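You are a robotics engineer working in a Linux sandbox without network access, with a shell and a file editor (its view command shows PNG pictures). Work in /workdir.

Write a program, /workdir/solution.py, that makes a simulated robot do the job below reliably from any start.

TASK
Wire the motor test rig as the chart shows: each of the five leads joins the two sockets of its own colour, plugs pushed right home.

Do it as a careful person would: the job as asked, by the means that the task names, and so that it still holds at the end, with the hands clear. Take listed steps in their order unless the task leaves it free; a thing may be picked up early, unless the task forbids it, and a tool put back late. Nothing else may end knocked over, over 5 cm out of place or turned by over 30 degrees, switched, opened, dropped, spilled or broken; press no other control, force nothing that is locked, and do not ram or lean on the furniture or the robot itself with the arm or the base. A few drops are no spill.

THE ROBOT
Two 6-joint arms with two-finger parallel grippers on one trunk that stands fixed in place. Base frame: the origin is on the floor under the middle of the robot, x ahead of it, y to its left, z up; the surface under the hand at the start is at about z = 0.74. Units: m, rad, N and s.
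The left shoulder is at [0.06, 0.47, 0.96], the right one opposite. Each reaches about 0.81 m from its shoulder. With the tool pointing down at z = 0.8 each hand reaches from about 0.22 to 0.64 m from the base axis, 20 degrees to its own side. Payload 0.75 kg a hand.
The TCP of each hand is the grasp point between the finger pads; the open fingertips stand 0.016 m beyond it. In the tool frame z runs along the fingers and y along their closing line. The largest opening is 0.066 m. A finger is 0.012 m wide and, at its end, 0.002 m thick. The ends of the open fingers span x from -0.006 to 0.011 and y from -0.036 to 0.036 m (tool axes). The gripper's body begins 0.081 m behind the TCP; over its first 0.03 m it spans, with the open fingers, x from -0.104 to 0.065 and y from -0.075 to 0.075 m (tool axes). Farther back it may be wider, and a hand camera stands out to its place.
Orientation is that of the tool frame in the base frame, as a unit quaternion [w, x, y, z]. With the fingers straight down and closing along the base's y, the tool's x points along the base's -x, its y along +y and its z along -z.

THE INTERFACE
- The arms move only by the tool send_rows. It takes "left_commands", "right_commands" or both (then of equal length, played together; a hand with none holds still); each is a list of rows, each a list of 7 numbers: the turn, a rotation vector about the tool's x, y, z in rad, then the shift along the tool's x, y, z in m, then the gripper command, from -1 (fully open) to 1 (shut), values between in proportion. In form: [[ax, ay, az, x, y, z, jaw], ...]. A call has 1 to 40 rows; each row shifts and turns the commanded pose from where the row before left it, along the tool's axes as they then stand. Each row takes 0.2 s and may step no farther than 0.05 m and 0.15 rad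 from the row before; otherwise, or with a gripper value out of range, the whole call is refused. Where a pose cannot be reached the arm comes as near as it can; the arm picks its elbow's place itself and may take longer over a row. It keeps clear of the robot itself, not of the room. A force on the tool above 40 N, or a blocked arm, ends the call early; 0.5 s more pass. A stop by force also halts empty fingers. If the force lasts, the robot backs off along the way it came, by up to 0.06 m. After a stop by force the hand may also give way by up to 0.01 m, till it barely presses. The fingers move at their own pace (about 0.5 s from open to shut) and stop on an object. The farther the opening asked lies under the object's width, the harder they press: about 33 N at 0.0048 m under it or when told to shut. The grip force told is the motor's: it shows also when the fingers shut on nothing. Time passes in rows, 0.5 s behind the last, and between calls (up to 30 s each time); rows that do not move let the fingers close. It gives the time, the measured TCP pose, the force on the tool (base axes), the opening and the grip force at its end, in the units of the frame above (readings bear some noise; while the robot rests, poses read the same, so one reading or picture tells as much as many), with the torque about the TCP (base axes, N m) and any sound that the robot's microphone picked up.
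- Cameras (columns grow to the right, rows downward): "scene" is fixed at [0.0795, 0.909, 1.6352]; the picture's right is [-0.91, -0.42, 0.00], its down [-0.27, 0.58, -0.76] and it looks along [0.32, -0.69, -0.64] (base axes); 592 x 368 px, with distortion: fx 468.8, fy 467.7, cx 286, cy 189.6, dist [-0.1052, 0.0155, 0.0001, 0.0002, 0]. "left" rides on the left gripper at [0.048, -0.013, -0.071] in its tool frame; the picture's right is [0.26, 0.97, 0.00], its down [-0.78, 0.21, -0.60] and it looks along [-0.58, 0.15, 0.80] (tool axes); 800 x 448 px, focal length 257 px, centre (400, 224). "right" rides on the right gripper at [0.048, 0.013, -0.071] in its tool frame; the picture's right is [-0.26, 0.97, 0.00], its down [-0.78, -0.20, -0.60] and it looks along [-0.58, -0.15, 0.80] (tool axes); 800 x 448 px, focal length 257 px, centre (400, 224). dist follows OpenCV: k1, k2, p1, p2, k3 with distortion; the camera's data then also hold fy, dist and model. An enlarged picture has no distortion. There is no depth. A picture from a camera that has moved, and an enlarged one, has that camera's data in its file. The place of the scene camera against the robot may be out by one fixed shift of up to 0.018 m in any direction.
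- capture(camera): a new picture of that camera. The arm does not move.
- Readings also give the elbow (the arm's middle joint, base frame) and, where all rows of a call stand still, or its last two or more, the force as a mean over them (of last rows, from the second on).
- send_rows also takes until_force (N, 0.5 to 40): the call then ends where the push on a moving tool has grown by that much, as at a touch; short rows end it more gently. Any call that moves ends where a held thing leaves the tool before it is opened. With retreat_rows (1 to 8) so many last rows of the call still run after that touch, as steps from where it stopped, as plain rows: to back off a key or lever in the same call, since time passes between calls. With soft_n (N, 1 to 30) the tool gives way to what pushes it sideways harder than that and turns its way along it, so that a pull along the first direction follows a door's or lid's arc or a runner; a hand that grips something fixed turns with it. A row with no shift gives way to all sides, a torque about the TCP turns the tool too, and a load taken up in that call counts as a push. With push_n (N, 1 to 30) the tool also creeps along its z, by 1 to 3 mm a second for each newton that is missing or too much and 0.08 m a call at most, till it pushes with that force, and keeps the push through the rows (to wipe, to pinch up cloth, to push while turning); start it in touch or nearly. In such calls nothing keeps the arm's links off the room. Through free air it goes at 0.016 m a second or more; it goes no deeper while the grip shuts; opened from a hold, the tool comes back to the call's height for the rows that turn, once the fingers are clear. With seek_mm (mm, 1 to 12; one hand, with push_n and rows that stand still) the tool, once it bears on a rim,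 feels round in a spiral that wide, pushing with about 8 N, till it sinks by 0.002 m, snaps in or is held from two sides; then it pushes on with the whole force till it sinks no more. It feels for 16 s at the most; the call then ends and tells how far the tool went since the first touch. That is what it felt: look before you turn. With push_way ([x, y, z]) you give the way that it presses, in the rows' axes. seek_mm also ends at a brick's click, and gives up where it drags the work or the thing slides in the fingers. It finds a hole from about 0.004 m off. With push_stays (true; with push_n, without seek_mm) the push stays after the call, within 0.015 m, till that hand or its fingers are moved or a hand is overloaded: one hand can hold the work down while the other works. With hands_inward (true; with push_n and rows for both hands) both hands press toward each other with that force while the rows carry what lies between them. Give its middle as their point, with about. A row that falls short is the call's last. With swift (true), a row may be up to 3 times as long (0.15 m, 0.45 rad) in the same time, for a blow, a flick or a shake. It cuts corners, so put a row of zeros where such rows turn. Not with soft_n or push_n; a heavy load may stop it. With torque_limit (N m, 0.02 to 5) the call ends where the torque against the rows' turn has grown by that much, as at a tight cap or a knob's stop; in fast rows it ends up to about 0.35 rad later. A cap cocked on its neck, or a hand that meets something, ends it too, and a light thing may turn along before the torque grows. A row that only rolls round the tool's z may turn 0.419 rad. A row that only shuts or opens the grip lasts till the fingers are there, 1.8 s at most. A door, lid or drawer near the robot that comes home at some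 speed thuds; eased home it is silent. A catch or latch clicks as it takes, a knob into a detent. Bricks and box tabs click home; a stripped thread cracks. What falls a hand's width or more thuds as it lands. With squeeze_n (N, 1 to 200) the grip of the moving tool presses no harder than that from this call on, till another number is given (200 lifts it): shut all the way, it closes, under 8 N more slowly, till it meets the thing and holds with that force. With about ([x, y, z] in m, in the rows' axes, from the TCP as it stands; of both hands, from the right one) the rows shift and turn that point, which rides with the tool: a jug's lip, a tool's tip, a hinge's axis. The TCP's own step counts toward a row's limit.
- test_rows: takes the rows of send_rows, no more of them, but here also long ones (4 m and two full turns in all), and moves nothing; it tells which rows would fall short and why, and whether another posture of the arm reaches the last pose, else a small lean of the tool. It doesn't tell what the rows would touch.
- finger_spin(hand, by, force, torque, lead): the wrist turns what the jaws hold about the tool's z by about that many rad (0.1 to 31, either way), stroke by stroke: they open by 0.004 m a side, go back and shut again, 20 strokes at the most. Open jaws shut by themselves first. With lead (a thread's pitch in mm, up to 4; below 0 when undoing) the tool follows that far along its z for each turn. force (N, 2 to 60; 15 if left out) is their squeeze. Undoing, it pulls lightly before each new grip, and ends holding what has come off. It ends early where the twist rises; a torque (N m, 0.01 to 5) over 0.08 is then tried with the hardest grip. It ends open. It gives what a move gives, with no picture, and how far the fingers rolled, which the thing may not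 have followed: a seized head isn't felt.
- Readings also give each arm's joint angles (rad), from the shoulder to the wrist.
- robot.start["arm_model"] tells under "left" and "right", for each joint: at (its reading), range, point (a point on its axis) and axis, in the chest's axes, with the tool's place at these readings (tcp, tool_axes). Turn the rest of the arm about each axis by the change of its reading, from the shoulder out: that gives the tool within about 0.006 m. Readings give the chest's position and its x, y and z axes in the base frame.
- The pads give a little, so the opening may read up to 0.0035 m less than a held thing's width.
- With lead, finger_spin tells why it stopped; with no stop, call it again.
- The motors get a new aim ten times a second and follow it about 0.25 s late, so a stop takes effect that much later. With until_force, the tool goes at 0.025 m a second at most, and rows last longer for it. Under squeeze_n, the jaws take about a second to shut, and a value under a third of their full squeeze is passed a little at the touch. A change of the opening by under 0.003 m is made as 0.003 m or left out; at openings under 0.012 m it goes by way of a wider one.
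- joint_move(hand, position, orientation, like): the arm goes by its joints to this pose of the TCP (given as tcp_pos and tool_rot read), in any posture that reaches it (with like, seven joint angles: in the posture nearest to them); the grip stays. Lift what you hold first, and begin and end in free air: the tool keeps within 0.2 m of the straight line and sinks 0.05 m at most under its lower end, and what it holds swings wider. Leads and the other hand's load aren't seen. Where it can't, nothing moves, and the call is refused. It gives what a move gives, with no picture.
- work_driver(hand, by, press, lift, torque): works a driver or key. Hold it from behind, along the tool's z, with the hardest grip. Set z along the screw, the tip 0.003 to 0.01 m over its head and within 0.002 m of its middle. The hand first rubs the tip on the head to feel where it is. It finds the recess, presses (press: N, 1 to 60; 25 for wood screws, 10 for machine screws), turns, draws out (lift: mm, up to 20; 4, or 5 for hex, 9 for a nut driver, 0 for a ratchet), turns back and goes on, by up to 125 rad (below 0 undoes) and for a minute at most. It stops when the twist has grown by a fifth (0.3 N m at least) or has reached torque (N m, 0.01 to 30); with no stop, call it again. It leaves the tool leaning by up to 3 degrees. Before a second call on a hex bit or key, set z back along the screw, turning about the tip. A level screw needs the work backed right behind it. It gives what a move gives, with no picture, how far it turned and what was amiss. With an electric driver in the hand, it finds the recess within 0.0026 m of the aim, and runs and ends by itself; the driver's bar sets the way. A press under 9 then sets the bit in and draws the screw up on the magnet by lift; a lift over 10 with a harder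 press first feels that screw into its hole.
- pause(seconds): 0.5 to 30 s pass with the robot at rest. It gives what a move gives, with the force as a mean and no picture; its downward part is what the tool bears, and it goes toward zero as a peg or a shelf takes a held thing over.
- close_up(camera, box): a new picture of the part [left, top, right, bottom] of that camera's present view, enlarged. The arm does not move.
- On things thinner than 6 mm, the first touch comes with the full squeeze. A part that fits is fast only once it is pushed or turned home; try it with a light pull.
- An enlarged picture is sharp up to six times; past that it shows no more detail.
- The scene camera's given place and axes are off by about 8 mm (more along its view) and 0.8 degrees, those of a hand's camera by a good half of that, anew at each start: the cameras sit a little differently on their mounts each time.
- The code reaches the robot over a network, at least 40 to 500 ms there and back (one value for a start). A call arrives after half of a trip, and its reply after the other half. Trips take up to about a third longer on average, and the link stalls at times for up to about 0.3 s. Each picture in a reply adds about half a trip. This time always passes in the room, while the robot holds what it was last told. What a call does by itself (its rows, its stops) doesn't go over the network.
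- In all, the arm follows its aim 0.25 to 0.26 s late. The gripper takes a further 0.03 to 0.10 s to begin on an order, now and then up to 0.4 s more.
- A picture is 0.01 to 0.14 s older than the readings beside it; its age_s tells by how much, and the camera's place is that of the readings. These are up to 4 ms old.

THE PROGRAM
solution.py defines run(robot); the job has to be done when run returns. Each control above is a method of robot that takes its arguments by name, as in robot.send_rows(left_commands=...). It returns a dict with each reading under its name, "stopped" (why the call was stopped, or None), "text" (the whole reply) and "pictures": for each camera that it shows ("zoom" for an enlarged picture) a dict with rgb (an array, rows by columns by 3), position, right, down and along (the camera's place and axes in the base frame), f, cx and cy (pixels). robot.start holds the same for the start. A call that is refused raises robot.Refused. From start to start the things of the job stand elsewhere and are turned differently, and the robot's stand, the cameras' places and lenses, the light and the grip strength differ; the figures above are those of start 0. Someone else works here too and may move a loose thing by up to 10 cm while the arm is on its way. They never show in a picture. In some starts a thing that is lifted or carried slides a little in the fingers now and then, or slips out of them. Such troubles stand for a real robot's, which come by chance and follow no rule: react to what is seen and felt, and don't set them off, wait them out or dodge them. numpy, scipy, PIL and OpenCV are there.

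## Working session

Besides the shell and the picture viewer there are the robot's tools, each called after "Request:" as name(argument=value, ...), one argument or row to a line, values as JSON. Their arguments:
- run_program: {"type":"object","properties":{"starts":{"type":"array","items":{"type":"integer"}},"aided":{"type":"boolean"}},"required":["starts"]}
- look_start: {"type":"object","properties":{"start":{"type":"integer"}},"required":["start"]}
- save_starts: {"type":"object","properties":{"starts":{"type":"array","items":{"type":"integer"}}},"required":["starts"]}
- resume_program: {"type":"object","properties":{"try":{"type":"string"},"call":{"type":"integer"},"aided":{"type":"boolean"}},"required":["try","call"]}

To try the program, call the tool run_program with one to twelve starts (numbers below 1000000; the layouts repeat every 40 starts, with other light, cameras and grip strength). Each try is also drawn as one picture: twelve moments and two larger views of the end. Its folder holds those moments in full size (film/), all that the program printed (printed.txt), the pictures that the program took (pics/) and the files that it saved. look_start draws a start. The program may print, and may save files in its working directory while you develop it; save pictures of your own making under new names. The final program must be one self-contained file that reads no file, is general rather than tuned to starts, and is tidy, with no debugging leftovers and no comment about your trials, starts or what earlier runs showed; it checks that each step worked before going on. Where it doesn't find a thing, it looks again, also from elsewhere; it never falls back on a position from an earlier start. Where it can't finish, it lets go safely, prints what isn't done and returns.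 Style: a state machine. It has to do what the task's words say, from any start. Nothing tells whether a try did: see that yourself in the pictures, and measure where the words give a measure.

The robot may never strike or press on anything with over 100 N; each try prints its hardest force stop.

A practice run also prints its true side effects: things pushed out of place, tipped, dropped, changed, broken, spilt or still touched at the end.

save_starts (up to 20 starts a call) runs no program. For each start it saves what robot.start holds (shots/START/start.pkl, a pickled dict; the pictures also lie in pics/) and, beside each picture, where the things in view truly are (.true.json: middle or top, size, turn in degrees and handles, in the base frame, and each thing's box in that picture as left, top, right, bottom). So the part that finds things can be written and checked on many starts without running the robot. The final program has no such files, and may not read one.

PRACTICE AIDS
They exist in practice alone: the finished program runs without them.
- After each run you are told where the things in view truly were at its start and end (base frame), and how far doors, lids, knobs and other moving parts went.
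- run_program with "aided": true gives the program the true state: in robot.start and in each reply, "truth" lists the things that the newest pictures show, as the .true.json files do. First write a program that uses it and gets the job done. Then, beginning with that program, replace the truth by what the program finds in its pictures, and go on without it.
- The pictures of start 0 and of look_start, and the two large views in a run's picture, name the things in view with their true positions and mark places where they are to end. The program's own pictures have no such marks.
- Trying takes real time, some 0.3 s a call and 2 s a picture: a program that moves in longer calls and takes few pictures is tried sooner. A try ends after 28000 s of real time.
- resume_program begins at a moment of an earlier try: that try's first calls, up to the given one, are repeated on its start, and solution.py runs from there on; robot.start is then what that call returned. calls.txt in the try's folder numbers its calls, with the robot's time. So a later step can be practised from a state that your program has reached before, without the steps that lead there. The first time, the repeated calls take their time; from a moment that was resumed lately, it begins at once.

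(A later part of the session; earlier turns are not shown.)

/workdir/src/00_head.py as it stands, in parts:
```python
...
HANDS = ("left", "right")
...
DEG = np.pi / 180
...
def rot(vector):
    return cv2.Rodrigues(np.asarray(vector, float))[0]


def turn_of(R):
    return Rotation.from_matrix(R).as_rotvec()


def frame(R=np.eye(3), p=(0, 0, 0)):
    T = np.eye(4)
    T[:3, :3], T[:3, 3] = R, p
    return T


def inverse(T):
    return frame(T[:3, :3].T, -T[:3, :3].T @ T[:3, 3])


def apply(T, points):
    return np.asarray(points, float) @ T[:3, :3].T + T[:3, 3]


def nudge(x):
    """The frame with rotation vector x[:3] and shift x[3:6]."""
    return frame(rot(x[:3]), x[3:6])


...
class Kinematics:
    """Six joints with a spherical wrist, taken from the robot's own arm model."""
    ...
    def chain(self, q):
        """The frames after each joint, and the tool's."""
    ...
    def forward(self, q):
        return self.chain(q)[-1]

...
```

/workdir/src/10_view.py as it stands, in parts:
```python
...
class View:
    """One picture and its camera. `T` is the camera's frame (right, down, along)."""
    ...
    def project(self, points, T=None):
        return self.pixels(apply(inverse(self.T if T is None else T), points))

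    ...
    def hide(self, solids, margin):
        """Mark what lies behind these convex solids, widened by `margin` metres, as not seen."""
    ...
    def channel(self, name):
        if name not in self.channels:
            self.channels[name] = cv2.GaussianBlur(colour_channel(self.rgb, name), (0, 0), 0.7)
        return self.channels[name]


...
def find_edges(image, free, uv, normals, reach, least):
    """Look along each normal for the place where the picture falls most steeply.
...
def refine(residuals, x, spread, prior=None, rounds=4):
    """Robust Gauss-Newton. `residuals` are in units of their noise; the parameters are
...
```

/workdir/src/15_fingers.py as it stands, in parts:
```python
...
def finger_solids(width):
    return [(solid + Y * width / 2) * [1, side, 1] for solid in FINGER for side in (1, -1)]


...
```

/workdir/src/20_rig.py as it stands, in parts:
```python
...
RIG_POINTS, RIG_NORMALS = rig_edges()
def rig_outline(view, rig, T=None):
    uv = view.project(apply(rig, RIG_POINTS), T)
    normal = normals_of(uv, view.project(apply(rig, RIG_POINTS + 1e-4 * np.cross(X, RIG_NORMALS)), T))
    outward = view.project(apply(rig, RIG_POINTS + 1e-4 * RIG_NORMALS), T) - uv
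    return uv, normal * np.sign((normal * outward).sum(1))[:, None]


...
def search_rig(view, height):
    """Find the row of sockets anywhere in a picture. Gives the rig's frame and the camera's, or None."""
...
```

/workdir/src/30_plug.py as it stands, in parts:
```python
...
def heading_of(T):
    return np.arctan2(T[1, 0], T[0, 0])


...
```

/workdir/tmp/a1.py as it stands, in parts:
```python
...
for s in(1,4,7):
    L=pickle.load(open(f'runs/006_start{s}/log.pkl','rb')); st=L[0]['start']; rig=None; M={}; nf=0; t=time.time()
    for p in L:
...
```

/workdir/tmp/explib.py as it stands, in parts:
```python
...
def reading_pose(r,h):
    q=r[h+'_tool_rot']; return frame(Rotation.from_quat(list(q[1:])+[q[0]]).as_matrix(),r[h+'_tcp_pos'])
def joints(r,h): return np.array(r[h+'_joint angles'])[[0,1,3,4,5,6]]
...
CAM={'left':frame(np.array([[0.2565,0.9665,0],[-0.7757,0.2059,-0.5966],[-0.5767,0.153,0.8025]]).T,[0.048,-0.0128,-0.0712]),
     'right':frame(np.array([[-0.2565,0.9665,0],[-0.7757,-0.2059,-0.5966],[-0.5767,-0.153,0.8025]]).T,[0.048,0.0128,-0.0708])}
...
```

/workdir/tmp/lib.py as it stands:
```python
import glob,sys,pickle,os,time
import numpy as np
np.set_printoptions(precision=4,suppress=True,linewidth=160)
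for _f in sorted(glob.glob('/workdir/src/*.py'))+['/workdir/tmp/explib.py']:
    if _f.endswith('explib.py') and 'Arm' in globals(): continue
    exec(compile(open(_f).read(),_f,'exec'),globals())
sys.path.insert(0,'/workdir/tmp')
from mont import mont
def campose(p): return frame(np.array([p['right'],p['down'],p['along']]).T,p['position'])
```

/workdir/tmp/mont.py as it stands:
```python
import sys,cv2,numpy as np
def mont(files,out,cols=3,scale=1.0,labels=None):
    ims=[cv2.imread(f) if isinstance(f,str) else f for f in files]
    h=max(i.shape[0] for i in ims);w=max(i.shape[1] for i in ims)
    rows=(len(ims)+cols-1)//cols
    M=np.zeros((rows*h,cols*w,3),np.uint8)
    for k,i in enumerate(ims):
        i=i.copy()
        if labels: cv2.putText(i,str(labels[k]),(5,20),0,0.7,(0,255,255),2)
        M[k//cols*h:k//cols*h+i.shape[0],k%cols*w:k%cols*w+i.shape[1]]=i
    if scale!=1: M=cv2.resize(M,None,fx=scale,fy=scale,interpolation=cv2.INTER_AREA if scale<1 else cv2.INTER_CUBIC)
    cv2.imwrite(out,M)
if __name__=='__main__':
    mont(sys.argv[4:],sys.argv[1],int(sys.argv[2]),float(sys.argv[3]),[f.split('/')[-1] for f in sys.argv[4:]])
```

```bash
cd /workdir; cat > tmp/a2.py <<'E'
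exec(open('tmp/lib.py').read())
D=pickle.load(open('tmp/arm.pkl','rb'))
def grav(kin,q):
    F=kin.chain(q); ax=[Z,Y,Y,Z,Y,Z]
    ms=[(1,0.8,kin.upper*0.7),(2,0.3,Z*0.1),(3,0.4,Z*0.26),(4,0.1,Z*0.05),(5,0.7,Z*0.09-X*0.008)]
    t=np.zeros(6)
    for k,m,c in ms:
        P=apply(F[k],c)
        for j in range(k+1): t[j]+=(F[j][:3,:3]@ax[j])@np.cross(P-F[j][:3,3],-9.81*m*Z)
    return t*kin.signs
def fit(key,use,verbose=False):
    S=D[key]; kin=Kinematics(S[0]['st']['arm_model'][key[1]],np.array(S[0]['st']['chest position']))
    G=np.array([grav(kin,d['q']) for d in S]); Q=np.array([d['q'] for d in S]); dq=np.vstack([Q[:1]*0,np.diff(Q,axis=0)])
    sg=np.zeros_like(dq)
    for i in range(1,len(Q)): sg[i]=np.clip(sg[i-1]+dq[i]/0.004,-1,1)
    W=[np.linalg.cholesky(np.linalg.inv(d['cov']+np.diag([.001]*3+[.0002]*3)**2)).T for d in S]
    sp=np.array([[.01]*3+[.02]*3,[.04]*6,[.03]*6,[.02]*6,[.02]*6,[.01]*3+[.001]*3,[.03]*6,[.003]*6,[.02]*6,[.02]*6]); 
    for k in range(len(sp)):
        if k not in use: sp[k]=1e-7
    piv=frame(p=[.5,0,.776])
    def errs(x):
        x=x.reshape(-1,6); out=[]
        for i,d in enumerate(S):
            q=d['q']+x[1]+x[2]*G[i]+x[3]*np.tanh(G[i]/0.05)+x[4]*sg[i]+x[6]*(d['q']-Q.mean(0))+x[8]*np.sin(2*d['q'])+x[9]*np.cos(2*d['q'])
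            k2=kin
            if 7 in use:
                import copy; k2=copy.copy(kin); k2.upper=kin.upper+[x[7,0],x[7,1],x[7,2]]; k2.fore=kin.fore+x[7,3]; k2.hand=kin.hand+x[7,4]
            T=piv@nudge(x[0])@inverse(piv)@k2.forward(q)@nudge(x[5])@d['M']; E=inverse(d['cam'])@T; out.append(np.r_[turn_of(E[:3,:3]),E[:3,3]])
        return np.array(out)
    res=lambda x:np.concatenate([w@e for w,e in zip(W,errs(x))])
    x,C=refine(res,np.zeros(sp.size),sp.ravel(),rounds=3); e=errs(x)
    if verbose:
        for k in use: print('  ',k,np.round(x.reshape(-1,6)[k]*1000,1),np.round(np.sqrt(np.diag(C)).reshape(-1,6)[k]*1000,1))
    return np.sqrt(np.mean(res(x)**2)),np.median(np.linalg.norm(e[:,:3],axis=1))/DEG,np.median(np.linalg.norm(e[:,3:],axis=1))*1000
if __name__=='__main__':
  for use in([0,1,5],[0,1,2,5],[0,1,2,3,5],[0,1,2,4,5],[0,1,2,5,6],[0,1,2,5,7]):
    print(use,[np.round(fit(k,use),2) for k in list(D)[:4]])
  for k in list(D)[:4]: print(k,fit(k,[0,1,2,3,4,5,6],True))
E
time python3 tmp/a2.py
```

```text
[0, 1, 5] [array([2.78, 0.29, 2.27]), array([5.  , 0.43, 3.07]), array([3.13, 0.24, 1.86]), array([3.3 , 0.24, 1.83])]
[0, 1, 2, 5] [array([2.34, 0.24, 1.75]), array([4.55, 0.41, 2.55]), array([2.62, 0.24, 1.56]), array([2.46, 0.22, 1.33])]
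[0, 1, 2, 3, 5] [array([2.32, 0.24, 1.77]), array([4.63, 0.43, 2.61]), array([2.59, 0.25, 1.6 ]), array([2.47, 0.22, 1.37])]
[0, 1, 2, 4, 5] [array([1.86, 0.26, 1.56]), array([4.49, 0.41, 2.86]), array([2.59, 0.22, 1.55]), array([2.37, 0.22, 1.34])]
[0, 1, 2, 5, 6] [array([1.47, 0.21, 1.01]), array([3.56, 0.32, 1.88]), array([1.65, 0.22, 0.9 ]), array([1.06, 0.19, 0.74])]
[0, 1, 2, 5, 7] [array([1.42, 0.16, 0.74]), array([3.14, 0.21, 1.63]), array([1.59, 0.16, 0.58]), array([0.54, 0.15, 0.72])]
   0 [ -3.  -11.3  -0.    9.2  -2.7   0.3] [2.2 1.7 9.3 4.4 4.1 2.1]
   1 [-12.5 -21.9   8.4  63.4   0.3 -29. ] [ 9.3 18.6 18.3  0.7  0.9  9.7]
   2 [ 0.   2.6 -1.9 -5.3  2.7  0.2] [30.   0.6  1.1  3.4  2.9 29.9]
   3 [ 0.  -5.5  2.1  0.1  0.2  2.8] [20.  17.9 17.9  0.6  0.5  2.7]
   4 [ 0.4  0.  -0.2 -0.  -0.1  0. ] [0.2 0.1 0.1 0.2 0.2 0.2]
   5 [-1.2 -1.8  1.8  0.1 -0.3  0.8] [0.6 0.7 9.7 0.2 0.1 0.4]
   6 [14.8  7.5 16.5 -3.   8.4 -1. ] [1.3 3.1 1.5 1.1 1.1 0.7]
(1, 'left') (np.float64(1.4465843589733827), np.float64(0.21353290587529689), np.float64(1.0367273598491735))
   0 [-15.6  14.5   1.5   0.8  -9.2 -19. ] [2.2 1.8 9.3 4.4 4.1 2.1]
   1 [  5.4 -24.5  -9.   -6.9  11.4  75.1] [ 9.3 18.7 18.5  1.   1.3  9.7]
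   2 [  0.   -1.5   4.7 -17.2  -1.7   0. ] [30.   0.7  1.5  4.5  3.2 29.9]
   3 [ 0.  -6.1 -2.2 -3.1  1.5 -0. ] [20.  17.9 17.9  1.5  0.8  3.4]
   4 [ 0.2 -0.3 -0.5  0.4 -0.1 -0.6] [0.1 0.2 0.2 0.3 0.2 0.3]
   5 [ 2.7  2.3  4.9 -2.  -1.3  2.2] [0.9 1.3 9.7 0.3 0.2 0.4]
   6 [ 7.1 39.5 25.5 -1.7  4.7  1.9] [1.2 4.6 2.  0.8 1.2 0.7]
(1, 'right') (np.float64(3.623669273283084), np.float64(0.32763552572007487), np.float64(1.922596264644874))
   0 [ 2.8 -9.6  0.3 -5.4  0.5 -3.6] [2.  1.3 9.3 4.4 4.1 1.6]
   1 [  4.2 -11.6 -17.  -27.2   8.9 -28.5] [ 9.3 18.3 18.2  1.1  0.9  9.8]
   2 [ 0.   1.4  5.1 -8.1  0.2  0. ] [30.   0.6  1.1  4.   2.4 29.9]
   3 [ 0.  -2.9 -4.3 -0.5 -0.   0.7] [20.  17.9 17.9  1.2  0.5  2.9]
   4 [ 0.1 -0.1  0.   0.1  0.2  0.2] [0.2 0.1 0.2 0.2 0.2 0.2]
   5 [-3.3 -4.6  1.8 -0.2 -0.3  1.3] [0.6 0.8 9.7 0.2 0.1 0.4]
   6 [15.1 18.8 25.4 -3.9  8.4 -1.2] [1.4 3.3 1.4 0.9 1.1 0.6]
(4, 'left') (np.float64(1.643641362112362), np.float64(0.22850536969659146), np.float64(0.9117905750403029))
   0 [-10.4  -8.    1.8   3.2  -4.3  -1.5] [2.3 1.4 9.3 4.4 4.1 1.7]
   1 [ 15.5 -20.9  -4.4 -18.5   7.3  68.8] [ 9.3 18.3 18.1  0.9  0.8  9.7]
   2 [ 0.   3.1  1.3 -7.4  9.5  0. ] [30.   0.6  0.9  3.5  2.5 29.9]
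   3 [ 0.  -5.2 -1.1  1.  -0.2 -0.5] [20.  17.9 17.9  0.9  0.5  2.5]
   4 [-0.   0.   0.1  0.2 -0.   0.4] [0.1 0.1 0.1 0.2 0.2 0.2]
   5 [ 0.1 -2.   4.3  0.1  0.4  3. ] [0.7 0.8 9.7 0.2 0.1 0.4]
   6 [15.3 11.4 24.7 -3.9 10.6 -0.9] [1.3 3.1 1.2 1.  1.  0.6]
(4, 'right') (np.float64(1.053149269113485), np.float64(0.20647532457751097), np.float64(0.7452215117064315))
real	0m31.725s
user	0m31.897s
sys	0m0.028s
```

```bash
cd /workdir; python3 - <<'E'
s=open('tmp/a2.py').read()
s=s.replace("[.02]*6,[.02]*6]); ","[.02]*6,[.02]*6,[.03]+[1e-7]*5]); ")
s=s.replace("@d['M']; E=","@d['M']; T[:3,3]=piv[:3,3]+(T[:3,3]-piv[:3,3])*(1+x[10,0]); E=")
s=s[:s.index("if __name__")]+'''
for use in([0,1,5,10],[0,1,2,5,10],[0,1,2,5,6,10],[0,1,2,5,7,10],[0,1,2,5,8,9,10]):
    print(use,[np.round(fit(k,use),2) for k in list(D)])
for k in list(D)[:5]: print(k,fit(k,[0,1,2,5,7,10],True))
'''
open('tmp/a2.py','w').write(s)
E
time python3 tmp/a2.py
```

```text
[0, 1, 5, 10] [array([1.45, 0.16, 0.75]), array([3.6 , 0.2 , 1.61]), array([1.6 , 0.17, 0.64]), array([0.55, 0.15, 0.75]), array([3.4 , 0.14, 0.85]), array([27.37,  3.73,  8.19])]
[0, 1, 2, 5, 10] [array([1.43, 0.16, 0.72]), array([3.49, 0.24, 1.81]), array([1.59, 0.14, 0.64]), array([0.54, 0.15, 0.74]), array([3.39, 0.14, 0.87]), array([25.21,  3.12,  8.64])]
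[0, 1, 2, 5, 6, 10] [array([1.39, 0.18, 0.79]), array([3.45, 0.25, 1.82]), array([1.53, 0.15, 0.65]), array([0.52, 0.15, 0.71]), array([3.37, 0.16, 0.87]), array([23.14,  2.57,  5.95])]
[0, 1, 2, 5, 7, 10] [array([1.43, 0.15, 0.74]), array([3.14, 0.21, 1.61]), array([1.57, 0.16, 0.59]), array([0.54, 0.15, 0.72]), array([3.39, 0.15, 0.9 ]), array([25.32,  3.06,  8.63])]
[0, 1, 2, 5, 8, 9, 10] [array([1.37, 0.17, 0.74]), array([4.72, 0.26, 1.32]), array([1.53, 0.13, 0.61]), array([0.51, 0.14, 0.67]), array([3.28, 0.14, 0.78]), array([17.56,  2.01,  5.66])]
   0 [ -4.4 -12.6  -0.   10.8  -2.6   2.2] [2.  1.6 9.3 5.1 5.  2.2]
   1 [-15.5   3.9   2.1  62.6  -4.8 -29.7] [ 9.3 10.1  9.4  0.6  0.7  9.7]
   2 [  0.   -0.2   0.3  -1.1  -0.8 -18.9] [30.   0.2  0.5  2.3  1.7 22. ]
   5 [ 0.3 -3.4  1.9 -0.5 -0.   0. ] [0.5 0.7 9.7 0.3 0.1 1. ]
   7 [ 0.2 -0.5  0.6  1.   0.4  0. ] [2.8 0.5 1.9 1.9 1.2 3. ]
   10 [19.2  0.   0.   0.   0.   0. ] [6.3 0.  0.  0.  0.  0. ]
(1, 'left') (np.float64(1.4284481349348765), np.float64(0.15286048917631456), np.float64(0.7384444687588586))
   0 [ -9.   13.4   1.9   8.4  -8.3 -20.1] [1.7 1.6 9.3 5.1 5.  2. ]
   1 [ -1.  -40.5  13.2 -11.9   8.8  72.8] [ 9.3 10.1  9.4  0.7  0.8  9.7]
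   2 [  0.    1.   -2.5 -15.7   6.3  -4.5] [30.   0.2  0.6  2.7  1.6 25.4]
   5 [-1.1  1.9  4.6 -1.4 -0.7  0.1] [0.7 0.8 9.7 0.3 0.2 1. ]
   7 [-0.5  6.4  2.8 -0.6  1.1  0. ] [2.8 0.5 2.  1.9 1.2 3. ]
   10 [18.  0.  0.  0.  0.  0.] [6.3 0.  0.  0.  0.  0. ]
(1, 'right') (np.float64(3.1370129195766574), np.float64(0.20510423246311577), np.float64(1.6114073993510165))
   0 [ -0.9 -14.    0.2  -0.6  -2.9  -2. ] [1.6 1.2 9.3 5.1 5.  1.9]
   1 [  2.3   1.8  -4.2 -28.9   3.5 -26.7] [9.3 9.7 9.4 0.8 0.7 9.7]
   2 [ 0.  -0.1  0.9 -1.1 -2.1 -7.6] [30.   0.2  0.6  2.6  1.5 22. ]
   5 [-1.4 -6.2  1.7 -0.7 -0.   0.1] [0.6 0.6 9.7 0.3 0.1 1. ]
   7 [0.3 0.7 1.1 0.4 0.6 0. ] [2.8 0.5 1.9 1.8 1.2 3. ]
   10 [21.1  0.   0.   0.   0.   0. ] [6.3 0.  0.  0.  0.  0. ]
(4, 'left') (np.float64(1.5700566027781822), np.float64(0.15761936334717694), np.float64(0.5853638799536272))
   0 [ -3.4 -12.2   2.1   8.9  -1.7   1.1] [2.  1.3 9.3 5.1 5.  1.9]
   1 [ 12.9   5.8   1.  -21.3   1.4  70.8] [9.3 9.7 9.4 0.6 0.6 9.7]
   2 [ 0.  -0.   0.1  0.3 -0.3 -6.5] [30.   0.1  0.5  2.   1.6 21.5]
   5 [-0.7 -1.9  4.4 -0.6  0.2  0.2] [0.5 0.6 9.7 0.3 0.1 1. ]
   7 [0.2 0.4 0.7 0.4 1.4 0. ] [2.8 0.5 1.9 1.8 1.2 3. ]
   10 [22.7  0.   0.   0.   0.   0. ] [6.3 0.  0.  0.  0.  0. ]
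(4, 'right') (np.float64(0.5359490935424466), np.float64(0.1484809734389874), np.float64(0.715091568254531))
   0 [-4.   0.3 -1.3 13.1 -0.8 -2.5] [2.3 1.9 9.3 5.1 5.  2.6]
   1 [-2.4 -3.6 -5.2 47.3 23.2  9.7] [ 9.3 10.5  9.7  0.6  1.   9.7]
   2 [ 0.   0.1  0.5 -2.8 -2.5 -5.7] [30.   0.2  0.8  2.7  2.5 23.6]
   5 [ 0.2  1.4 -0.6 -0.6 -0.1  0.1] [0.5 0.7 9.7 0.3 0.1 1. ]
   7 [ 0.1 -0.5  0.3  1.1  1.   0. ] [2.8 0.6 2.  1.9 1.3 3. ]
   10 [18.  0.  0.  0.  0.  0.] [6.4 0.  0.  0.  0.  0. ]
(7, 'left') (np.float64(3.391900847461567), np.float64(0.1549489075446027), np.float64(0.902584804628945))
real	0m45.539s
user	0m54.880s
sys	0m0.028s
```

```bash
cd /workdir; cat > tmp/a3.py <<'E'
exec(open('tmp/lib.py').read())
for s in(1,4,7):
    L=pickle.load(open(f'runs/006_start{s}/log.pkl','rb')); st=L[0]['start']
    for h in HANDS:
        kin=Kinematics(st['arm_model'][h],np.array(st['chest position']))
        A=[];B=[]
        for p in L:
            if p['cam']!=h: continue
            c=View(p).read
            for out,T in((A,reading_pose(p['r'],h)),(B,kin.forward(joints(p['r'],h)))):
                E=inverse(T)@c@inverse(CAM[h]); out.append(np.r_[turn_of(E[:3,:3]),E[:3,3]]*1000)
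        print(s,h,np.round(np.mean(A,0),2),np.round(np.std(A,0),2),np.round(np.mean(B,0),2),np.round(np.std(B,0),2))
print(View(p).read, CAM['left'][:3,:3].T@CAM['left'][:3,:3])
E
python3 tmp/a3.py
cat > tmp/a4.py <<'E'
exec(open('tmp/lib.py').read())
D=pickle.load(open('tmp/arm.pkl','rb'))
# direct bundle on edges: scale_y, scale_z, radius, label dz ; per start rig; per arm offsets + mount
obs=[];keys=[(1,'left'),(4,'left'),(4,'right'),(7,'left'),(1,'right')]
rig0={}
for s in(1,4,7):
    L=pickle.load(open(f'runs/006_start{s}/log.pkl','rb')); st=L[0]['start']
    v=View(L[0]); M=D[s,'left'][0]['M']; tool=v.read@inverse(CAM['left']); v.T=tool@M; v.hide([apply(tool,q) for q in finger_solids(.066)],0.0007); rig0[s]=search_rig(v,0.776)[0]
    for h in HANDS:
        if (s,h) not in keys: continue
        kin=Kinematics(st['arm_model'][h],np.array(st['chest position']))
        for d in D[s,h]:
            if d['share']<0.85 or d['tag']: continue
            p=[p for p in L if p['cam']==h and np.allclose(View(p).read@inverse(CAM[h]),d['tool'])][0]
            v=View(p); v.T=d['cam']; v.hide([apply(d['true'],q) for q in finger_solids(.066)],0.0007)
            uv,n=rig_outline(v,rig0[s]); o,f,_=find_edges(v.channel('white'),v.free,uv,n,2,0.05); f&=abs(o)<1; f&=apply(inverse(v.T),apply(rig0[s],RIG_POINTS))[:,2]>.03
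            v.rgb=None;v.channels={};v.free=None
            obs.append((s,keys.index((s,h)),kin,d['q'],d['M'],v,np.nonzero(f)[0],(uv+n*o[:,None])[f],n[f],d['cam']))
print(len(obs))
S=[1,4,7]
def cam(x,o):
    s,k,kin,q,M=o[:5]; y=x[18+12*k:][:12]; return kin.forward(q+y[:6])@nudge(y[6:])@M
def rig(x,s): r=x[6+4*S.index(s):][:4]; return rig0[s]@frame(rot(Z*r[3]),r[:3])
def res0(x):
    out=[]
    for o in obs:
        C=inverse(rig0[o[0]])@o[9]; C[:3,3]*=0.98; E=inverse(rig(x,o[0])@C)@cam(x,o); out+=list(turn_of(E[:3,:3])/.01)+list(E[:3,3]/.002)
    return np.array(out)
def res(x):
    P=RIG_POINTS*[1,1+x[0],1+x[1]]; out=[]
    for o in obs:
        out.append(((o[5].project(apply(rig(x,o[0]),P[o[6]]),cam(x,o))-o[7])*o[8]).sum(1)/0.3+x[2]*1000)
    return np.concatenate(out)
sp=[.03,.03,.01,1e-6,1e-6,1e-6]+[.02,.02,.02,.03]*3+([.04]*6+[.01]*3+[.001]*3)*len(keys)
x,_=refine(res0,np.zeros(len(sp)),sp,rounds=3); x[:2]=-.02
x,C=refine(res,x,sp,rounds=6)
print(x[:3],np.median(abs(res(x)))*.3)
for s in S: print(rig(x,s)[:3,3],heading_of(rig(x,s))/DEG)
for k in range(len(keys)): print(keys[k],np.round(x[18+12*k:][:12]*1000,1))
E
time python3 tmp/a4.py
```

```text
1 left [-0.03 -0.32  0.06 -0.46 -0.1  -0.1 ] [0.87 0.84 0.75 0.18 0.26 0.15] [ 0.09 -0.84 -0.57 -0.52 -0.05 -0.33] [0.78 0.8  0.93 0.39 0.3  0.38]
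1 right [ 0.25  0.25 -0.9   0.28 -0.06 -0.03] [0.92 0.82 0.73 0.21 0.21 0.16] [-0.11 -0.82 -0.12  0.08  0.17 -0.2 ] [0.8  0.74 1.03 0.32 0.27 0.3 ]
4 left [-1.52  0.91  1.06 -0.38  0.09 -0.  ] [1.2  1.18 1.01 0.17 0.27 0.2 ] [-1.23  0.12  0.17 -0.24  0.1   0.16] [1.1  1.18 1.17 0.28 0.33 0.37]
4 right [-1.3   0.77  0.28  0.32 -0.07  0.08] [0.99 1.36 0.78 0.17 0.2  0.17] [-1.3   0.19  1.01  0.47 -0.08  0.29] [0.92 1.18 0.99 0.28 0.33 0.32]
7 left [-0.98 -1.18  0.8  -0.35  0.32 -0.12] [0.96 1.09 0.86 0.21 0.19 0.2 ] [-0.92 -1.85 -0.14 -0.46  0.33 -0.11] [0.95 1.   0.9  0.4  0.37 0.28]
7 right [ 0.29 -1.16 -0.94  0.05 -0.1  -0.07] [1.14 0.94 0.89 0.18 0.15 0.18] [ 0.29 -1.91  0.09  0.14 -0.25  0.06] [1.26 1.   0.74 0.35 0.25 0.27]
[[-0.8792  0.2701  0.3925  0.3135]
 [ 0.4728  0.3921  0.7892 -0.2356]
 [ 0.0593  0.8794 -0.4724  0.9301]
 [ 0.      0.      0.      1.    ]] [[ 0.9999  0.     -0.    ]
 [ 0.      1.      0.0001]
 [-0.      0.0001  1.    ]]
106
[-0.0228 -0.0207  0.0003] 0.2411246821790275
[ 0.4976 -0.0362  0.7792] 0.3010641366280973
[0.4434 0.0638 0.7756] -0.1272667212977645
[ 0.5391 -0.0904  0.7814] -0.38833522431545925
(1, 'left') [-23.7  -5.8   4.9  62.1  -3.5 -30.7   0.2  -3.9   2.1  -0.7  -0.   -0.1]
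(4, 'left') [ 14.4   2.7  -2.8 -27.5   2.3 -26.8  -3.1  -6.6   1.7   0.   -0.8   2.8]
(4, 'right') [  6.3   7.8   0.3 -21.2   2.3  71.8   1.   -1.8   4.5  -0.9   0.3   0.6]
(7, 'left') [-8.6 -4.6 -4.8 48.3 24.   8.9  0.   0.3 -0.5 -0.7 -0.4  0.7]
(1, 'right') [  1.6  -4.1  -5.3 -10.8   3.8  71.3  -1.1   1.1   4.5  -0.4   0.2   1.7]
real	0m24.742s
user	0m19.164s
sys	0m4.462s
```

```bash
cd /workdir && ls && cat tmp/build.sh && wc -l src/*.py tmp/*.py && cat src/00_head.py src/10_view.py
```

```text
pics
runs
shots
solution.py
src
start0
tmp
#!/bin/bash
# usage: build.sh [experiment.py]
cd /workdir
if [ -n "$1" ]; then cat $(ls src/[0-8]*.py) tmp/explib.py $1 > solution.py; else cat src/*.py > solution.py; fi
python3 -c "import ast;ast.parse(open('/workdir/solution.py').read())" && wc -l solution.py
  116 src/00_head.py
  121 src/10_view.py
   54 src/15_fingers.py
  180 src/20_rig.py
   72 src/30_plug.py
   20 tmp/a1.py
   38 tmp/a2.py
   13 tmp/a3.py
   39 tmp/a4.py
   23 tmp/e1.py
   25 tmp/e2.py
   35 tmp/explib.py
   14 tmp/g1.py
   26 tmp/g2.py
   48 tmp/g3.py
   33 tmp/g4.py
   20 tmp/g5.py
   40 tmp/g6.py
   34 tmp/g7.py
   42 tmp/g8.py
   31 tmp/g9.py
   25 tmp/k0.py
    9 tmp/lib.py
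   14 tmp/mont.py
   15 tmp/st.py
   16 tmp/t1.py
 1103 total
"""Wire the motor test rig: put both plugs of each lead into the sockets of its colour."""
import itertools

import cv2
import numpy as np
from scipy import ndimage
from scipy.optimize import least_squares
from scipy.spatial.transform import Rotation

HANDS = ("left", "right")
OTHER = {"left": "right", "right": "left"}
X, Y, Z = np.eye(3)
DEG = np.pi / 180


# ---------------------------------------------------------------- geometry

def unit(v):
    v = np.asarray(v, float)
    return v / np.linalg.norm(v, axis=-1, keepdims=True)


def rot(vector):
    return cv2.Rodrigues(np.asarray(vector, float))[0]


def turn_of(R):
    return Rotation.from_matrix(R).as_rotvec()


def frame(R=np.eye(3), p=(0, 0, 0)):
    T = np.eye(4)
    T[:3, :3], T[:3, 3] = R, p
    return T


def inverse(T):
    return frame(T[:3, :3].T, -T[:3, :3].T @ T[:3, 3])


def apply(T, points):
    return np.asarray(points, float) @ T[:3, :3].T + T[:3, 3]


def nudge(x):
    """The frame with rotation vector x[:3] and shift x[3:6]."""
    return frame(rot(x[:3]), x[3:6])


def shifted(T, shift):
    return frame(T[:3, :3], T[:3, 3] + shift)


def gap(A, B):
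    """Distance and angle between two frames."""
    return np.linalg.norm(A[:3, 3] - B[:3, 3]), np.linalg.norm(turn_of(A[:3, :3].T @ B[:3, :3]))


def blend(A, B, s):
    R = A[:3, :3] @ rot(s * turn_of(A[:3, :3].T @ B[:3, :3]))
    return frame(R, (1 - s) * A[:3, 3] + s * B[:3, 3])


def tool_axes(heading, tilt, roll=0.0):
    """Tool axes for a level plug that points along `heading`: the fingers lean forward
    by `tilt` and the hand is rolled about the plug by `roll`."""
    return rot(Z * heading) @ rot(X * roll) @ rot(-Y * tilt) @ np.diag([-1.0, 1.0, -1.0])


class Kinematics:
    """Six joints with a spherical wrist, taken from the robot's own arm model."""

    def __init__(self, model, chest):
        real = [0, 1, 3, 4, 5, 6]
        points = np.array(model["point"])[real]
        axes = np.array(model["axis"])[real]
        tcp = np.array(model["tcp"])
        for j, angle in enumerate(np.array(model["at"])[real]):
            R = rot(-angle * unit(axes[j]))
            points[j + 1:] = (points[j + 1:] - points[j]) @ R.T + points[j]
            axes[j + 1:] = axes[j + 1:] @ R.T
            tcp = R @ (tcp - points[j]) + points[j]
        self.limits = np.array(model["range"])[real]
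        self.signs = np.sign(axes.sum(axis=1))
        self.shoulder = points[1] + chest
        self.upper = (points[2] - points[1]) * [1, 0, 1]
        self.fore = points[4, 2] - points[2, 2]
        self.hand = tcp[2] - points[4, 2]

    def chain(self, q):
        """The frames after each joint, and the tool's."""
        a = np.asarray(q) * self.signs
        links = [(self.shoulder, Z), (0 * Z, Y), (self.upper, Y), (0 * Z, Z), (self.fore * Z, Y), (0 * Z, Z)]
        T, frames = np.eye(4), []
        for (shift, axis), angle in zip(links, a):
            T = T @ frame(rot(axis * angle), shift)
            frames.append(T)
        return frames + [T @ frame(p=self.hand * Z)]

    def forward(self, q):
        return self.chain(q)[-1]

    def solve(self, T):
        """Joint angles with the elbow up and the wrist bent downward, or None out of reach."""
        w = T[:3, 3] - self.hand * T[:3, 2] - self.shoulder
        upper, reach = np.linalg.norm(self.upper), np.linalg.norm(w)
        bend = (reach ** 2 - upper ** 2 - self.fore ** 2) / (2 * upper * self.fore)
        if abs(bend) >= 1:
            return None
        bend, offset = np.arccos(bend), np.arctan2(self.upper[0], self.upper[2])
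        waist = np.arctan2(w[1], w[0])
        lift = (np.arctan2(np.hypot(w[0], w[1]), w[2]) - offset
                - np.arctan2(self.fore * np.sin(bend), upper + self.fore * np.cos(bend)))
        M = (rot(Z * waist) @ rot(Y * (lift + bend + offset))).T @ T[:3, :3]
        wrist = [np.arctan2(M[1, 2], M[0, 2]), np.arccos(np.clip(M[2, 2], -1, 1)), np.arctan2(M[2, 1], -M[2, 0])]
        return np.array([waist, lift, bend + offset] + wrist) * self.signs


# ---------------------------------------------------------------- pictures

class View:
    """One picture and its camera. `T` is the camera's frame (right, down, along)."""

    def __init__(self, picture):
        self.rgb = np.asarray(picture["rgb"], np.float32) / 255
        self.height, self.width = self.rgb.shape[:2]
        axes = np.array([picture["right"], picture["down"], picture["along"]], float).T
        self.read = frame(Rotation.from_matrix(axes).as_matrix(), picture["position"])
        self.T = self.read
        self.f = np.array([picture["f"], picture.get("fy", picture["f"])], float)
        self.centre = np.array([picture["cx"], picture["cy"]], float) - 0.5
        self.dist = picture.get("dist")
        self.free = np.ones((self.height, self.width), np.float32)
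        self.channels = {}

    def pixels(self, local):
        """Pixels of points given in the camera's frame."""
        xy = local[..., :2] / np.maximum(local[..., 2:], 1e-3)
        if self.dist is not None:
            r2 = np.minimum((xy ** 2).sum(-1, keepdims=True), 2.0)
            xy = xy * (1 + self.dist[0] * r2 + self.dist[1] * r2 ** 2)
        return xy * self.f + self.centre

    def project(self, points, T=None):
        return self.pixels(apply(inverse(self.T if T is None else T), points))

    def rays(self, uv):
        seen = (np.asarray(uv, float) - self.centre) / self.f
        xy = seen
        for _ in range(8 if self.dist is not None else 0):
            r2 = (xy ** 2).sum(-1, keepdims=True)
            xy = seen / (1 + self.dist[0] * r2 + self.dist[1] * r2 ** 2)
        return np.concatenate([xy, np.ones_like(xy[..., :1])], -1) @ self.T[:3, :3].T

    def cast(self, uv, height):
        d = self.rays(uv)
        return self.T[:3, 3] + d * (height - self.T[2, 3]) / d[..., 2:]

    def scale(self, point):
        """Pixels per metre at a point."""
        return self.f[0] / max(apply(inverse(self.T), point)[2], 1e-3)

    def hide(self, solids, margin):
        """Mark what lies behind these convex solids, widened by `margin` metres, as not seen."""
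        for solid in solids:
            local = apply(inverse(self.T), solid)
            ahead, behind = local[local[:, 2] > 0.004], local[local[:, 2] <= 0.004]
            if not len(ahead):
                continue
            cuts = [a + (b - a) * (a[2] - 0.004) / (a[2] - b[2]) for a in ahead for b in behind]
            wide = (np.vstack([ahead] + cuts)[:, None] + margin * np.array([X, -X, Y, -Y])).reshape(-1, 3)
            hull = cv2.convexHull(np.clip(self.pixels(wide), -2e4, 2e4).round().astype(np.int32))
            cv2.fillConvexPoly(self.free, hull, 0.0)

    def channel(self, name):
        if name not in self.channels:
            self.channels[name] = cv2.GaussianBlur(colour_channel(self.rgb, name), (0, 0), 0.7)
        return self.channels[name]


def colour_channel(rgb, name):
    """A picture that is bright where the named colour is."""
    r, g, b = np.moveaxis(rgb, -1, 0)
    return np.ascontiguousarray({
        "white": lambda: np.minimum(np.minimum(r, g), b),
        "black": lambda: -np.maximum(np.maximum(r, g), b),
        "red": lambda: r - np.maximum(g, b),
        "green": lambda: g - (r + b) / 2,
        "blue": lambda: b - (r + g) / 2,
        "yellow": lambda: (r + g) / 2 - b,
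    }[name]())


def sample(image, uv, outside=0.0):
    uv = np.asarray(uv, np.float32)
    flat = uv.reshape(-1, uv.shape[-2], 2) if uv.ndim > 2 else uv[None]
    out = cv2.remap(image, np.ascontiguousarray(flat), None, cv2.INTER_LINEAR,
                    borderMode=cv2.BORDER_CONSTANT, borderValue=[outside] * 4)
    return out.reshape(uv.shape[:-1] + image.shape[2:])


def find_edges(image, free, uv, normals, reach, least):
    """Look along each normal for the place where the picture falls most steeply.
    Gives the offsets, which of them were found, and which could be looked for at all."""
    reach = int(np.ceil(max(reach, 2)))
    steps = np.arange(-reach - 2, reach + 3, dtype=np.float32)
    path = uv[:, None] + normals[:, None] * steps[None, :, None]
    profile, usable = sample(image, path), sample(free, path) > 0.99
    fall = (profile[:, :-2] - profile[:, 2:]) * (usable[:, :-2] & usable[:, 2:])
    peak = (fall[:, 1:-1] >= fall[:, :-2]) & (fall[:, 1:-1] > fall[:, 2:]) & usable[:, :-4] & usable[:, 4:]
    nearness = np.exp(-0.7 * (steps[2:-2] / reach) ** 2)
    merit = fall[:, 1:-1] * peak * nearness
    k, n = merit.argmax(1) + 1, np.arange(len(uv))
    a, b, c = fall[n, k - 1], fall[n, k], fall[n, k + 1]
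    offsets = steps[k + 1] + np.clip(0.5 * (a - c) / np.minimum(a - 2 * b + c, -1e-6), -0.5, 0.5)
    visible = usable[:, reach:reach + 5].all(1)
    return offsets, visible & (merit.max(1) > 0) & (b > least), visible


def refine(residuals, x, spread, prior=None, rounds=4):
    """Robust Gauss-Newton. `residuals` are in units of their noise; the parameters are
    held to `prior` within `spread`. Gives the parameters and their covariance."""
    x, spread = np.array(x, float), np.asarray(spread, float)
    prior = np.zeros_like(x) if prior is None else prior
    for _ in range(rounds):
        r = residuals(x)
        J = np.stack([(residuals(x + 1e-5 * e) - r) / 1e-5 for e in np.eye(len(x))], 1)
        w = 1 / (1 + (r / 2) ** 2)
        H = J.T @ (J * w[:, None]) + np.diag(spread ** -2.0)
        x = x - np.linalg.solve(H, J.T @ (w * r) + (x - prior) / spread ** 2)
    return x, np.linalg.inv(H)


def normals_of(uv, ahead):
    """Unit normals to the left of the way from `uv` to `ahead`."""
    d = ahead - uv
    return np.stack([d[:, 1], -d[:, 0]], 1) / np.maximum(np.linalg.norm(d, axis=1, keepdims=True), 1e-9)
```

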